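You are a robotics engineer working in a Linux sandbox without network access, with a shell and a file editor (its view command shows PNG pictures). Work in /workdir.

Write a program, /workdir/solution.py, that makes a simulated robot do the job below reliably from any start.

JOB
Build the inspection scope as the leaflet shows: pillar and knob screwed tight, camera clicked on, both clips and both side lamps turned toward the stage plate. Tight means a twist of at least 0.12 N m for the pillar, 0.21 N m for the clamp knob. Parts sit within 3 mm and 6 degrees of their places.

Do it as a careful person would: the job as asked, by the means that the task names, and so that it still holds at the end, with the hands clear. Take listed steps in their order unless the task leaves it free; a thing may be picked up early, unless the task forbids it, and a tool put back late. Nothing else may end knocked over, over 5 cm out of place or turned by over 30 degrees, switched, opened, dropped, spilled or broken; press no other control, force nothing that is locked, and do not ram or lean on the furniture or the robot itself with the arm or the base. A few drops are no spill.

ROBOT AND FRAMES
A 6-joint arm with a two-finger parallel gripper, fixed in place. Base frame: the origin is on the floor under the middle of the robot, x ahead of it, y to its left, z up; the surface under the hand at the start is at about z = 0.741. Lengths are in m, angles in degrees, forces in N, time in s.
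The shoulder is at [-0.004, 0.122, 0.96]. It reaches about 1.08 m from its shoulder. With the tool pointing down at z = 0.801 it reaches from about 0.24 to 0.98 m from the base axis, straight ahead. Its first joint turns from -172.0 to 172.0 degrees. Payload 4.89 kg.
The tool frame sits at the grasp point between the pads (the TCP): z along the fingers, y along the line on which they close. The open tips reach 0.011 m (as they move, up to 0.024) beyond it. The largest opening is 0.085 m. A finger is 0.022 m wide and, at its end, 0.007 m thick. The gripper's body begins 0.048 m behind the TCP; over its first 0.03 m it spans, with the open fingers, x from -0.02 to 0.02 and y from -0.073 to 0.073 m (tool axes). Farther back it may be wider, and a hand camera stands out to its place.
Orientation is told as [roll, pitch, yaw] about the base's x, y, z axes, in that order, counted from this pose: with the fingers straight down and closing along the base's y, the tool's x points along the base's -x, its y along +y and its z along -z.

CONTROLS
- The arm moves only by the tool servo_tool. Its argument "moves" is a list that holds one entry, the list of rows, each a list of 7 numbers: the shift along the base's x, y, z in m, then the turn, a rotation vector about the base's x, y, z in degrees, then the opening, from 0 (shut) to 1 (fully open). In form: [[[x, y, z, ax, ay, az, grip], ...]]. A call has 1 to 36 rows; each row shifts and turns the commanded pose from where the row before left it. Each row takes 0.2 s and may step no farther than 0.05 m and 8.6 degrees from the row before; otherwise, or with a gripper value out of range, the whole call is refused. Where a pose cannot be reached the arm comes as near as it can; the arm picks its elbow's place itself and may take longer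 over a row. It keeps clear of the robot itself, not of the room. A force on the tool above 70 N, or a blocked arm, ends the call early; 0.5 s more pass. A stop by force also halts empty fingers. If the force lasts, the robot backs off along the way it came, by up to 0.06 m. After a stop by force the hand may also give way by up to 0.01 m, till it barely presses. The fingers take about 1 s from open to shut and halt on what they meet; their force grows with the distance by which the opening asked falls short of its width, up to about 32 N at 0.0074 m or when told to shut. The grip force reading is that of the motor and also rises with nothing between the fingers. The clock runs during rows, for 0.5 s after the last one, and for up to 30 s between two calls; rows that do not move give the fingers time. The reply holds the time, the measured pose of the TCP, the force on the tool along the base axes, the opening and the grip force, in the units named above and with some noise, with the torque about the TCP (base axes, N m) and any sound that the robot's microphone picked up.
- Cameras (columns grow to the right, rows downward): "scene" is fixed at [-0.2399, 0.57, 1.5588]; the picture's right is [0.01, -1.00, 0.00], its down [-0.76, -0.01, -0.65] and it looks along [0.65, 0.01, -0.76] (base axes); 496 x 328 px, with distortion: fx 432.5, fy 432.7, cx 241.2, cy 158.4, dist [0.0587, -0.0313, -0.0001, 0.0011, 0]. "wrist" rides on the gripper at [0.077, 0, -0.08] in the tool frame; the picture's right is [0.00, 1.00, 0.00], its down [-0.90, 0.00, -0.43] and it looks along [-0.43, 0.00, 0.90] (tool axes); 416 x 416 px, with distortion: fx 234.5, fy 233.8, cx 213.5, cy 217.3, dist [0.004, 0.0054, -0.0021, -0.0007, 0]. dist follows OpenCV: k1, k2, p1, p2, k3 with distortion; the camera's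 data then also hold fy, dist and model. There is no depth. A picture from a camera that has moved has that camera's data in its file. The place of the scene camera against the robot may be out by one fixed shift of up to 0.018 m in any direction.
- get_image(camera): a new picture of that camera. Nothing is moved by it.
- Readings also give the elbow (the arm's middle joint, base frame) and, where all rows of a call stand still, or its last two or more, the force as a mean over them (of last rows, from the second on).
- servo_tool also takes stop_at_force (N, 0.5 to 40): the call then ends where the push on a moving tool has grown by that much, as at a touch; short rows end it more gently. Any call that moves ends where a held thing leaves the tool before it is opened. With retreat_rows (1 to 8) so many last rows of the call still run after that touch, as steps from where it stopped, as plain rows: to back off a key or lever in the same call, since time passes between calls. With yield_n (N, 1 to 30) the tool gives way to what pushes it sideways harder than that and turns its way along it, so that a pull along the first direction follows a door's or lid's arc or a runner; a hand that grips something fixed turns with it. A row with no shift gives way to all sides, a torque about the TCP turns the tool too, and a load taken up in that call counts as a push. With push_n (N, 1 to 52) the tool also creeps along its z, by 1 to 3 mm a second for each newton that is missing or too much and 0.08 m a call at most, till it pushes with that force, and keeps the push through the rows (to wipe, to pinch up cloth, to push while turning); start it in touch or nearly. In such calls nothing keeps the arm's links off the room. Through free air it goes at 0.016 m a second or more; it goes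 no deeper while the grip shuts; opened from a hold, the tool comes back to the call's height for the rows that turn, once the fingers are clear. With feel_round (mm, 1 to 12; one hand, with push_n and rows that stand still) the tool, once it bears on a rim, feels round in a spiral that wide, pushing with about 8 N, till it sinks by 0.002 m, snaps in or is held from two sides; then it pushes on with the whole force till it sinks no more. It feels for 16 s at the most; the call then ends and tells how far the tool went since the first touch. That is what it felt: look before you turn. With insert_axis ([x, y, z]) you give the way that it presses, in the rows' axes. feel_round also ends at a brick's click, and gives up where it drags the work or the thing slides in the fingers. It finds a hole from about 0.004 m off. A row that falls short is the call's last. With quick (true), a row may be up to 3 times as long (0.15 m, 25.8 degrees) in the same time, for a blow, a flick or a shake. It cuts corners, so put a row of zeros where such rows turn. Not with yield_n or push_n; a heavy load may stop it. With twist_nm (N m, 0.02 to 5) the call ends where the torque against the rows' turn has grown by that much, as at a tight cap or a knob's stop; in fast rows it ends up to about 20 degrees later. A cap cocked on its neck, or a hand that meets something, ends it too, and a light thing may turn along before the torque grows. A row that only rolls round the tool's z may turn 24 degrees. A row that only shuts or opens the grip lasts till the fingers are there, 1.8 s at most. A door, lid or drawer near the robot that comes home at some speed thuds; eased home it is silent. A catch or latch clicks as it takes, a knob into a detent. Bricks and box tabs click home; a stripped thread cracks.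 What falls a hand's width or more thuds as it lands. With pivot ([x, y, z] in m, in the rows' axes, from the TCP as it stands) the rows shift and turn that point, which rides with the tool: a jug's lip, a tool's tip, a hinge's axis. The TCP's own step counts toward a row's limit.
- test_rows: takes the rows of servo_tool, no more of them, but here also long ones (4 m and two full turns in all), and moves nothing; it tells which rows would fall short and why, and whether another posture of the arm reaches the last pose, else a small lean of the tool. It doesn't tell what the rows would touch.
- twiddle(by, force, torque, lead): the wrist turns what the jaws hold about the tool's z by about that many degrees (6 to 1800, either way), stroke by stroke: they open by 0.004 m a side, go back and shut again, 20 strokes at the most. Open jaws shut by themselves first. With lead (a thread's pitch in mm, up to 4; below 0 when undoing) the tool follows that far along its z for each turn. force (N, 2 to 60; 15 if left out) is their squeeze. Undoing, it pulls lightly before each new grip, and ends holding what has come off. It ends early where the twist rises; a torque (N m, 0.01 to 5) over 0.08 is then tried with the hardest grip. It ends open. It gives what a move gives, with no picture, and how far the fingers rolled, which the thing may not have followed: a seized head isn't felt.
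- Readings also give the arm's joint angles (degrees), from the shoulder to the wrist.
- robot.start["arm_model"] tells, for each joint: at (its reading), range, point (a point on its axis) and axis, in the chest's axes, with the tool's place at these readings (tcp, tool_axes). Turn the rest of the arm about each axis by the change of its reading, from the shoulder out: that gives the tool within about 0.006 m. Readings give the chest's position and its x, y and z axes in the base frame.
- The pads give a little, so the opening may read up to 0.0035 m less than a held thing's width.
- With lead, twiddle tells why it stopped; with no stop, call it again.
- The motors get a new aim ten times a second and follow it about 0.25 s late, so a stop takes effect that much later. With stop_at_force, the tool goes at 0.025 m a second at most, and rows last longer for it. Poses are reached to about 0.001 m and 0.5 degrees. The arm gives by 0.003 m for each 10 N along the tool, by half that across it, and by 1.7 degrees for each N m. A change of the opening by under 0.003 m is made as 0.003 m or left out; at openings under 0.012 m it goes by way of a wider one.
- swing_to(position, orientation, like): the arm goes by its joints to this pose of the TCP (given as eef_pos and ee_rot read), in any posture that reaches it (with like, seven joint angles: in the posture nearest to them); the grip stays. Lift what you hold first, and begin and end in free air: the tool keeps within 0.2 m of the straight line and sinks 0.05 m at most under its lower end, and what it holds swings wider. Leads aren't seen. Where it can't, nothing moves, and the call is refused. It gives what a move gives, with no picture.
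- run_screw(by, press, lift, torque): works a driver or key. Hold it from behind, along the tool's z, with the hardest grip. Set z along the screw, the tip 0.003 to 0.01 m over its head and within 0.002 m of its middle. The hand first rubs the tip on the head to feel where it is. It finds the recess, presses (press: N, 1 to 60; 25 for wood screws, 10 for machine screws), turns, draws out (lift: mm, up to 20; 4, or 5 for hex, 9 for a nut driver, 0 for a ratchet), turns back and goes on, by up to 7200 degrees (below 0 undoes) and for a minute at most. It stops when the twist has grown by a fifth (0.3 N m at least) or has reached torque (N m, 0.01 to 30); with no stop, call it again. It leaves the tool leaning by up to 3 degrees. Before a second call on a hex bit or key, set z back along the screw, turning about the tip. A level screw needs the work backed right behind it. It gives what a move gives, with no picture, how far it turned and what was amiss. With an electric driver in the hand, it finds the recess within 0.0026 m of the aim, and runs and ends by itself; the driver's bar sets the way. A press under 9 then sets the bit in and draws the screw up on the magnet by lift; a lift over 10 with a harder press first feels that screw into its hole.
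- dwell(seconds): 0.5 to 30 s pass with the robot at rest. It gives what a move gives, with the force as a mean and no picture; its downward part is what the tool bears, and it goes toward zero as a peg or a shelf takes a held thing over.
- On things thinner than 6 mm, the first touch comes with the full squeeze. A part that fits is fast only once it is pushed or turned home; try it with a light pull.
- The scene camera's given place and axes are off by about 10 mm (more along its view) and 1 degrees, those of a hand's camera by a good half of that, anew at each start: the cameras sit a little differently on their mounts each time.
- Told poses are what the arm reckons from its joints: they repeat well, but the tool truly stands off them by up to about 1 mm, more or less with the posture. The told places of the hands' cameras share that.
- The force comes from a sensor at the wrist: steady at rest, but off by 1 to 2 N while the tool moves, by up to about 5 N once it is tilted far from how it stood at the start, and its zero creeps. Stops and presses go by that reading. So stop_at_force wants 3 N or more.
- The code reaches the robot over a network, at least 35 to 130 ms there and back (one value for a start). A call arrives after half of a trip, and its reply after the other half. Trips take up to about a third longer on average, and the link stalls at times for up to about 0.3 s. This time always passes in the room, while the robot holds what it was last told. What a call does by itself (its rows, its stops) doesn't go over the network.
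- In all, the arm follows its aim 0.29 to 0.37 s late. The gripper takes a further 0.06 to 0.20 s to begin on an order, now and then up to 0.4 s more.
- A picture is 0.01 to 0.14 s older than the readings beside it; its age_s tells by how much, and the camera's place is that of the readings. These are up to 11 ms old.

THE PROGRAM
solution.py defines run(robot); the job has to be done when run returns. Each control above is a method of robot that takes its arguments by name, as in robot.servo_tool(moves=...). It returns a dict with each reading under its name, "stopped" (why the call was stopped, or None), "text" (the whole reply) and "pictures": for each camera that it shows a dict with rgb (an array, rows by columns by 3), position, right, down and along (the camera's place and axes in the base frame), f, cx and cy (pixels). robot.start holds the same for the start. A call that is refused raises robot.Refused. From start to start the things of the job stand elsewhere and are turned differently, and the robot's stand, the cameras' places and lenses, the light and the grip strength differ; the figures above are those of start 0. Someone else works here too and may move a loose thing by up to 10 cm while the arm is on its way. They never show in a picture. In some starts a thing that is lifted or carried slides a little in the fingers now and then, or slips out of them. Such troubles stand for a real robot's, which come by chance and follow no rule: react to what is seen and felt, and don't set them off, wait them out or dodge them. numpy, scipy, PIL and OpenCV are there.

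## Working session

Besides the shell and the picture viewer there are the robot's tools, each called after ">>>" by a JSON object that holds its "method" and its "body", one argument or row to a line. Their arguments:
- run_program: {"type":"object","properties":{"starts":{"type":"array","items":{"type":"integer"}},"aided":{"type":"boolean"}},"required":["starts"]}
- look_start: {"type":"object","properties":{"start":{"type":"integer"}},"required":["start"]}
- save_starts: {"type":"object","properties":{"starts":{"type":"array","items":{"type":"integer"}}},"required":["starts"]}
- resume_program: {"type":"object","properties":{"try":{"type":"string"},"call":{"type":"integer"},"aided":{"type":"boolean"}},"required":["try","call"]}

Start 0 reads:
time_s: 0.0
eef_pos: [0.4628, 0.3631, 1.0121]
ee_rot: [0.0, 0.0, 0.0]
wrist_force: [0.0, 0.0, 0.0]
wrist_torque: [0.0, 0.0, 0.0]
gripper_width: 0.0853
grasp_force: 0.0
joint angles: [27.7, 7.4, 0.0, 101.6, 109.0, 90.0, 27.7]
elbow: [0.1049, 0.032, 1.381]
chest position: [0.0001, -0.0, 0.9601]
chest axes: [[1.0, 0.0, 0.0], [0.0, 1.0, 0.0], [0.0, 0.0, 1.0]]
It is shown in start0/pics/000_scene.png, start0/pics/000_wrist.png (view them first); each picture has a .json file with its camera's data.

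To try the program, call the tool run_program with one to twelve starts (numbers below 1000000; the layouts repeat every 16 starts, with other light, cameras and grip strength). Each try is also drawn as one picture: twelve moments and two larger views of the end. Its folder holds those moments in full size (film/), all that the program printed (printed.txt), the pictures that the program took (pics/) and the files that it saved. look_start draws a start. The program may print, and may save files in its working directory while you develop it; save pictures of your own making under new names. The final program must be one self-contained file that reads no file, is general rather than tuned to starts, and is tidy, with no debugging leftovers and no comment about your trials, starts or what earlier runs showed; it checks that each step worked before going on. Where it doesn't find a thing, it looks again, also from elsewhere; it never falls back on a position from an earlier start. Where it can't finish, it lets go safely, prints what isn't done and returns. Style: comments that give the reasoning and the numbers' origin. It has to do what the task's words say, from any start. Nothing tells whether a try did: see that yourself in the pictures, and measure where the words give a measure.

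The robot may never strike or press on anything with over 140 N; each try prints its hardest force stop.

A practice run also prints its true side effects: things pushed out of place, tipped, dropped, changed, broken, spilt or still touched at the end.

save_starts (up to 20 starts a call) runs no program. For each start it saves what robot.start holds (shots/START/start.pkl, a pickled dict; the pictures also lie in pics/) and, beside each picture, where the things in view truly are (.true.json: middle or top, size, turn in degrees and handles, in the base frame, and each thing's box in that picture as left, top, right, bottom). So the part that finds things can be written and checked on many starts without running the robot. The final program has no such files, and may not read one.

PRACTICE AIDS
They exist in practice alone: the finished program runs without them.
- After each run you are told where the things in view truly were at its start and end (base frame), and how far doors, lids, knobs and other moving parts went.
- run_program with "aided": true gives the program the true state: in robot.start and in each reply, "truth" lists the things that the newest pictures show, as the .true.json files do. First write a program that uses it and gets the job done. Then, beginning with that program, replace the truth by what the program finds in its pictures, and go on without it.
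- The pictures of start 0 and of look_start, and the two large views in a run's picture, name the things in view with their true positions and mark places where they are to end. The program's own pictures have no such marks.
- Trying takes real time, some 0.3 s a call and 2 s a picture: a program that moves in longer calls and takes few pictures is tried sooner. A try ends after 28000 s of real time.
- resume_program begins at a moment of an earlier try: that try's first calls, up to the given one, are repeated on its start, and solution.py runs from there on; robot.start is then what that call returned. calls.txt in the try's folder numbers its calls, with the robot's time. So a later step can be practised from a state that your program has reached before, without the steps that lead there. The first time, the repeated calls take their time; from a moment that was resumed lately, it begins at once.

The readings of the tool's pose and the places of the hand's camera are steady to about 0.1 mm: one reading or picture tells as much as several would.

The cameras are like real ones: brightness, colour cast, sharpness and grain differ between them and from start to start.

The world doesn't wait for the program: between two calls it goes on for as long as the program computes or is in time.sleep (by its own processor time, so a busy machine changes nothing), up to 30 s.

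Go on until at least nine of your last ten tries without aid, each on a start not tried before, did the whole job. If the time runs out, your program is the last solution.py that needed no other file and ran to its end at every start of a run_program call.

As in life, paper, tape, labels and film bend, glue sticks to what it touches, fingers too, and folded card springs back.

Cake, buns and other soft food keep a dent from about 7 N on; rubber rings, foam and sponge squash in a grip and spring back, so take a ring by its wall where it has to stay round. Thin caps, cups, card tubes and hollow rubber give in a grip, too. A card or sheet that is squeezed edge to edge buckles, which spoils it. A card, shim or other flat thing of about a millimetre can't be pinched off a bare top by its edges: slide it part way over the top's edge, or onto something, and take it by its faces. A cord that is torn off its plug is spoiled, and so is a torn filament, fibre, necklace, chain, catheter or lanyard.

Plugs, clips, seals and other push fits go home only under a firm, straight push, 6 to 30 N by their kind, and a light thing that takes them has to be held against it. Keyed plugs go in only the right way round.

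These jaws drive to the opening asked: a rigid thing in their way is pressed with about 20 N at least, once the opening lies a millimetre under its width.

```bash
cd /workdir; ls -laR . | head -50; cat start0/pics/*.json; nproc; free -g; python3 -c "import cv2, scipy, numpy; print(cv2.__version__, scipy.__version__, numpy.__version__)"
```

```text
.:
total 16
drwxr-xr-x  4 agent agent 4096 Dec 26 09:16 .
drwxr-xr-x 22 root  root  4096 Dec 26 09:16 ..
drwxr-xr-x  2 agent agent 4096 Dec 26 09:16 pics
drwxr-xr-x  3 agent agent 4096 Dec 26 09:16 start0

./pics:
total 8
drwxr-xr-x 2 agent agent 4096 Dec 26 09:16 .
drwxr-xr-x 4 agent agent 4096 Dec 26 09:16 ..

./start0:
total 12
drwxr-xr-x 3 agent agent 4096 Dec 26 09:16 .
drwxr-xr-x 4 agent agent 4096 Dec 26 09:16 ..
drwxr-xr-x 2 agent agent 4096 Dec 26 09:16 pics

./start0/pics:
total 524
drwxr-xr-x 2 agent agent   4096 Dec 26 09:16 .
drwxr-xr-x 3 agent agent   4096 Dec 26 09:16 ..
-rw-r--r-- 1 agent agent    273 Jan  1  1970 000_scene.json
-rw-r--r-- 1 agent agent 246128 Jan  1  1970 000_scene.png
-rw-r--r-- 1 agent agent    274 Jan  1  1970 000_wrist.json
-rw-r--r-- 1 agent agent 267772 Jan  1  1970 000_wrist.png
{"position": [-0.2399, 0.57, 1.5588], "right": [0.0083, -1.0, 0.0], "down": [-0.7572, -0.0063, -0.6531], "along": [0.6531, 0.0054, -0.7573], "f": 432.5, "cx": 241.2, "cy": 158.4, "fy": 432.7, "dist": [0.0587, -0.0313, -0.0001, 0.0011, 0], "model": "radial", "age_s": 0.034}{"position": [0.3865, 0.3626, 1.0915], "right": [-0.0001, 1.0, 0.0013], "down": [0.9019, -0.0004, 0.4319], "along": [0.4319, 0.0013, -0.9019], "f": 234.5, "cx": 213.5, "cy": 217.3, "fy": 233.8, "dist": [0.004, 0.0054, -0.0021, -0.0007, 0], "model": "radial", "age_s": 0.044}2
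               total        used        free      shared  buff/cache   available
Mem:               3           0           3           0           0           3
Swap:              0           0           0
4.12.0 1.16.1 2.3.5
```

View /workdir/start0/pics/000_scene.png

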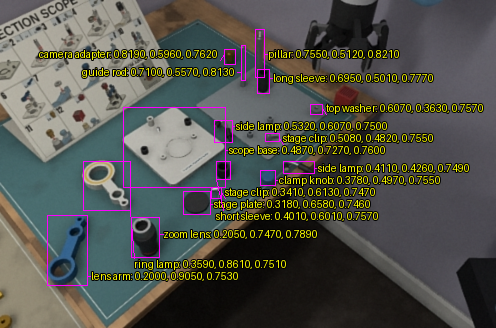

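View /workdir/start0/pics/000_wrist.png

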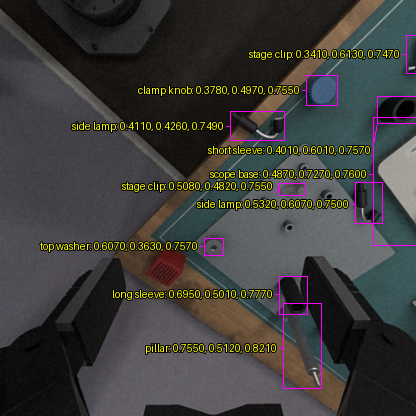

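>>> {"method": "save_starts", "body": {
  "starts": [0,1,2,3,4,5,6,7,8,9,10,11,12,13,14,15]
}}

```text
shots/0: start.pkl, pics/000_scene.true.json, pics/000_wrist.true.json
shots/1: start.pkl, pics/000_scene.true.json, pics/000_wrist.true.json
shots/2: start.pkl, pics/000_scene.true.json, pics/000_wrist.true.json
shots/3: start.pkl, pics/000_scene.true.json, pics/000_wrist.true.json
shots/4: start.pkl, pics/000_scene.true.json, pics/000_wrist.true.json
shots/5: start.pkl, pics/000_scene.true.json, pics/000_wrist.true.json
shots/6: start.pkl, pics/000_scene.true.json, pics/000_wrist.true.json
shots/7: start.pkl, pics/000_scene.true.json, pics/000_wrist.true.json
shots/8: start.pkl, pics/000_scene.true.json, pics/000_wrist.true.json
shots/9: start.pkl, pics/000_scene.true.json, pics/000_wrist.true.json
shots/10: start.pkl, pics/000_scene.true.json, pics/000_wrist.true.json
shots/11: start.pkl, pics/000_scene.true.json, pics/000_wrist.true.json
shots/12: start.pkl, pics/000_scene.true.json, pics/000_wrist.true.json
shots/13: start.pkl, pics/000_scene.true.json, pics/000_wrist.true.json
shots/14: start.pkl, pics/000_scene.true.json, pics/000_wrist.true.json
shots/15: start.pkl, pics/000_scene.true.json, pics/000_wrist.true.json
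```

```bash
cd /workdir; ls -R shots/0; cat shots/0/pics/000_scene.true.json; echo; python3 -c "
import pickle
s=pickle.load(open('shots/0/start.pkl','rb'))
for k,v in s.items():
    if k=='pictures':
        for c,p in v.items(): print(c,{a:(b if a!='rgb' else b.shape) for a,b in p.items()})
    else: print(k,repr(v))
"
```

```text
shots/0:
pics
start.pkl

shots/0/pics:
000_scene.json
000_scene.png
000_scene.true.json
000_wrist.json
000_wrist.png
000_wrist.true.json
{"time_s": 0.0, "things": [{"name": "scope base", "centre": [0.487, 0.727, 0.76], "size": [0.17, 0.204, 0.036], "yaw": -45.0, "tilt": 0, "foot_top_z": [0.742, 0.778], "box": [123, 107, 225, 187]}, {"name": "stage plate", "centre": [0.318, 0.658, 0.746], "size": [0.058, 0.058, 0.008], "yaw": 103.0, "tilt": 0, "foot_top_z": [0.742, 0.75], "box": [183, 191, 210, 214]}, {"name": "stage clip", "centre": [0.341, 0.613, 0.747], "size": [0.038, 0.011, 0.022], "yaw": -172.0, "tilt": 90, "foot_top_z": [0.741, 0.753], "box": [211, 187, 221, 198]}, {"name": "side lamp", "centre": [0.411, 0.426, 0.749], "size": [0.04, 0.015, 0.071], "yaw": 148.0, "tilt": 90, "foot_top_z": [0.739, 0.758], "box": [283, 161, 314, 173]}, {"name": "stage clip", "centre": [0.508, 0.482, 0.755], "size": [0.038, 0.011, 0.022], "yaw": -67.0, "tilt": 14, "foot_top_z": [0.739, 0.77], "box": [265, 133, 279, 141]}, {"name": "side lamp", "centre": [0.532, 0.607, 0.75], "size": [0.04, 0.015, 0.071], "yaw": 100.0, "tilt": 81, "foot_top_z": [0.732, 0.767], "box": [214, 120, 232, 142]}, {"name": "guide rod", "centre": [0.71, 0.557, 0.813], "size": [0.008, 0.008, 0.132], "yaw": -45.0, "tilt": 0, "foot_top_z": [0.747, 0.879], "box": [241, 45, 245, 80]}, {"name": "long sleeve", "centre": [0.695, 0.501, 0.777], "size": [0.03, 0.03, 0.06], "yaw": -159.0, "tilt":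 0, "foot_top_z": [0.747, 0.807], "box": [257, 69, 269, 93]}, {"name": "short sleeve", "centre": [0.401, 0.601, 0.757], "size": [0.03, 0.03, 0.03], "yaw": 150.0, "tilt": 0, "foot_top_z": [0.742, 0.772], "box": [216, 161, 230, 179]}, {"name": "ring lamp", "centre": [0.359, 0.861, 0.751], "size": [0.072, 0.155, 0.018], "yaw": 132.0, "tilt": 0, "foot_top_z": [0.742, 0.76], "box": [83, 161, 130, 210]}, {"name": "lens arm", "centre": [0.2, 0.905, 0.753], "size": [0.052, 0.145, 0.022], "yaw": -94.0, "tilt": 0, "foot_top_z": [0.742, 0.764], "box": [47, 215, 87, 285]}, {"name": "top washer", "centre": [0.607, 0.363, 0.757], "size": [0.03, 0.03, 0.006], "yaw": -45.0, "tilt": 0, "foot_top_z": [0.754, 0.76], "box": [310, 104, 322, 114]}, {"name": "zoom lens", "centre": [0.205, 0.747, 0.789], "size": [0.046, 0.046, 0.094], "yaw": -32.0, "tilt": 0, "foot_top_z": [0.742, 0.836], "box": [131, 217, 159, 257]}, {"name": "camera adapter", "centre": [0.819, 0.596, 0.762], "size": [0.032, 0.032, 0.04], "yaw": 77.0, "tilt": 0, "foot_top_z": [0.742, 0.782], "box": [224, 49, 235, 64]}, {"name": "pillar", "centre": [0.755, 0.512, 0.821], "size": [0.02, 0.02, 0.148], "yaw": -45.0, "tilt": 0, "foot_top_z": [0.747, 0.895], "box": [255, 29, 264, 77]}, {"name": "clamp knob", "centre": [0.378, 0.497, 0.755], "size": [0.032, 0.032, 0.027], "yaw": -176.0, "tilt": 0, "foot_top_z": [0.742, 0.769], "box": [260, 170, 275, 185]}]}
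stopped None
text 'time_s: 0.0\neef_pos: [0.4628, 0.3631, 1.0121]\nee_rot: [0.0, 0.0, 0.0]\nwrist_force: [0.0, 0.0, 0.0]\nwrist_torque: [0.0, 0.0, 0.0]\ngripper_width: 0.0853\ngrasp_force: 0.0\njoint angles: [27.7, 7.4, 0.0, 101.6, 109.0, 90.0, 27.7]\nelbow: [0.1049, 0.032, 1.381]\nchest position: [0.0001, -0.0, 0.9601]\nchest axes: [[1.0, 0.0, 0.0], [0.0, 1.0, 0.0], [0.0, 0.0, 1.0]]'
time_s 0.0
eef_pos [0.4628, 0.3631, 1.0121]
ee_rot [0.0, 0.0, 0.0]
wrist_force [0.0, 0.0, 0.0]
wrist_torque [0.0, 0.0, 0.0]
gripper_width 0.0853
grasp_force 0.0
joint angles [27.7, 7.4, 0.0, 101.6, 109.0, 90.0, 27.7]
elbow [0.1049, 0.032, 1.381]
chest position [0.0001, -0.0, 0.9601]
chest axes [[1.0, 0.0, 0.0], [0.0, 1.0, 0.0], [0.0, 0.0, 1.0]]
scene {'position': array([-0.2399,  0.57  ,  1.5588]), 'right': array([ 0.0083, -1.    ,  0.    ]), 'down': array([-0.7572, -0.0063, -0.6531]), 'along': array([ 0.6531,  0.0054, -0.7573]), 'f': 432.5, 'cx': 241.2, 'cy': 158.4, 'fy': 432.7, 'dist': array([ 0.0587, -0.0313, -0.0001,  0.0011,  0.    ]), 'model': 'radial', 'age_s': 0.034, 'rgb': (328, 496, 3)}
wrist {'position': array([0.3865, 0.3626, 1.0915]), 'right': array([-1.0e-04,  1.0e+00,  1.3e-03]), 'down': array([ 9.019e-01, -4.000e-04,  4.319e-01]), 'along': array([ 0.4319,  0.0013, -0.9019]), 'f': 234.5, 'cx': 213.5, 'cy': 217.3, 'fy': 233.8, 'dist': array([ 0.004 ,  0.0054, -0.0021, -0.0007,  0.    ]), 'model': 'radial', 'age_s': 0.044, 'rgb': (416, 416, 3)}
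arm_model {'at': [27.72, 7.38, 0.0, 101.58, 109.0, 89.99, 27.7], 'range': [[-170.0, 170.0], [-95.0, 112.0], [0.0, 0.0], [2.0, 164.0], [-66.0, 273.0], [-170.0, 170.0], [-175.0, 175.0]], 'point': [[0.06, 0.0, 0.0], [-0.0042, 0.1222, 0.0], [-0.0042, 0.1222, 0.0], [0.1051, 0.0316, 0.4215], [0.4333, 0.204, 0.2941], [0.3742, 0.3164, 0.2941], [0.4628, 0.363, 0.1942]], 'axis': [[0.0, 0.0, 1.0], [-0.4651, 0.8853, 0.0], [0.0, 0.0, 0.0], [-0.4651, 0.8853, 0.0], [0.4651, -0.8853, 0.0], [-0.8853, -0.4651, -0.0006], [0.0004, 0.0005, -1.0]], 'slides': [False, False, False, False, False, False, False], 'tcp': [0.4628, 0.3631, 0.0521], 'tool_axes': [[-1.0, -0.0003, -0.0004], [-0.0003, 1.0, 0.0005], [0.0004, 0.0005, -1.0]]}
```

```bash
cd /workdir; mkdir -p v; python3 -c "
import pickle,cv2,numpy as np
ims=[]
for i in range(16):
    s=pickle.load(open(f'shots/{i}/start.pkl','rb'))
    im=s['pictures']['scene']['rgb'][:,:,::-1].copy()
    cv2.putText(im,str(i),(5,20),0,0.7,(0,0,255),2)
    ims.append(cv2.resize(im,(496,328)))
    print(i,s['eef_pos'],s['ee_rot'],s['pictures']['scene']['position'],s['pictures']['scene']['along'],im.shape,s['pictures']['wrist']['rgb'].shape,s['pictures']['wrist']['f'])
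cv2.imwrite('v/all.png',np.vstack([np.hstack(ims[i*4:i*4+4]) for i in range(4)]))
s=pickle.load(open(f'shots/0/start.pkl','rb'))
cv2.imwrite('v/s0.png',cv2.resize(s['pictures']['scene']['rgb'][:,:,::-1],None,fx=3,fy=3,interpolation=cv2.INTER_CUBIC))
"
```

```text
0 [0.4628, 0.3631, 1.0121] [0.0, 0.0, 0.0] [-0.2399  0.57    1.5588] [ 0.6531  0.0054 -0.7573] (328, 496, 3) (416, 416, 3) 234.5
1 [0.5292, 0.1281, 1.0218] [0.0, 0.0, 0.0] [-0.678   0.6236  1.5393] [ 0.8361 -0.1164 -0.5361] (328, 496, 3) (416, 416, 3) 234.5
2 [0.4307, 0.0304, 1.0453] [0.1, 0.0, 0.1] [-0.1342  0.8617  1.6247] [ 0.5411 -0.2829 -0.7919] (328, 496, 3) (416, 416, 3) 234.5
3 [0.0751, 0.4673, 1.0009] [0.0, 0.0, 0.0] [-0.0307  0.6078  1.643 ] [ 0.5374 -0.086  -0.8389] (328, 496, 3) (416, 416, 3) 234.5
4 [0.3545, 0.3605, 1.0248] [0.0, 0.0, 0.1] [-0.6002  0.7919  1.667 ] [ 0.7503 -0.2236 -0.6221] (328, 496, 3) (416, 416, 3) 234.5
5 [0.3507, 0.3402, 1.0628] [0.1, -0.1, 0.0] [-0.5929  0.629   1.6997] [ 0.7425 -0.0316 -0.6691] (328, 496, 3) (416, 416, 3) 234.5
6 [0.5397, 0.1509, 1.0508] [0.1, 0.0, 0.1] [-0.3785  0.4876  1.7941] [ 0.6677  0.0126 -0.7443] (328, 496, 3) (416, 416, 3) 234.5
7 [0.4602, 0.2102, 1.0523] [0.0, 0.0, 0.0] [0.4849 0.6951 1.4343] [ 0.1942 -0.6797 -0.7073] (328, 496, 3) (416, 416, 3) 234.5
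8 [0.5155, 0.2204, 1.0049] [0.0, 0.0, 0.0] [-0.4805  1.096   1.5124] [ 0.7353 -0.3821 -0.5597] (328, 496, 3) (416, 416, 3) 234.5
9 [0.0887, 0.5482, 1.0747] [0.0, 0.0, 0.0] [-0.4375  0.8906  1.6999] [ 0.6601 -0.3063 -0.6859] (328, 496, 3) (416, 416, 3) 234.5
10 [0.3359, 0.4688, 1.0298] [0.0, 0.0, 0.0] [-0.2068  0.8214  1.435 ] [ 0.7157 -0.2485 -0.6527] (328, 496, 3) (416, 416, 3) 234.5
11 [0.369, 0.4693, 1.0463] [0.0, 0.0, 0.1] [-0.1654  0.9438  1.486 ] [ 0.5101 -0.3684 -0.7773] (328, 496, 3) (416, 416, 3) 234.5
12 [0.5648, 0.2255, 1.0239] [-0.2, 0.0, 0.3] [-0.0334  0.8034  1.6003] [ 0.5699 -0.2418 -0.7853] (328, 496, 3) (416, 416, 3) 234.5
13 [0.5214, 0.2053, 1.0232] [0.0, 0.0, 0.0] [-0.1153  0.8314  1.6103] [ 0.4887 -0.2707 -0.8294] (328, 496, 3) (416, 416, 3) 234.5
14 [0.022, 0.5274, 1.0724] [0.1, 0.0, 0.0] [-0.2603  0.8939  1.357 ] [ 0.711  -0.3602 -0.604 ] (328, 496, 3) (416, 416, 3) 234.5
15 [0.3868, 0.4509, 1.0763] [0.0, 0.0, 0.0] [-0.1691  0.7597  1.6258] [ 0.5446 -0.1246 -0.8294] (328, 496, 3) (416, 416, 3) 234.5
```

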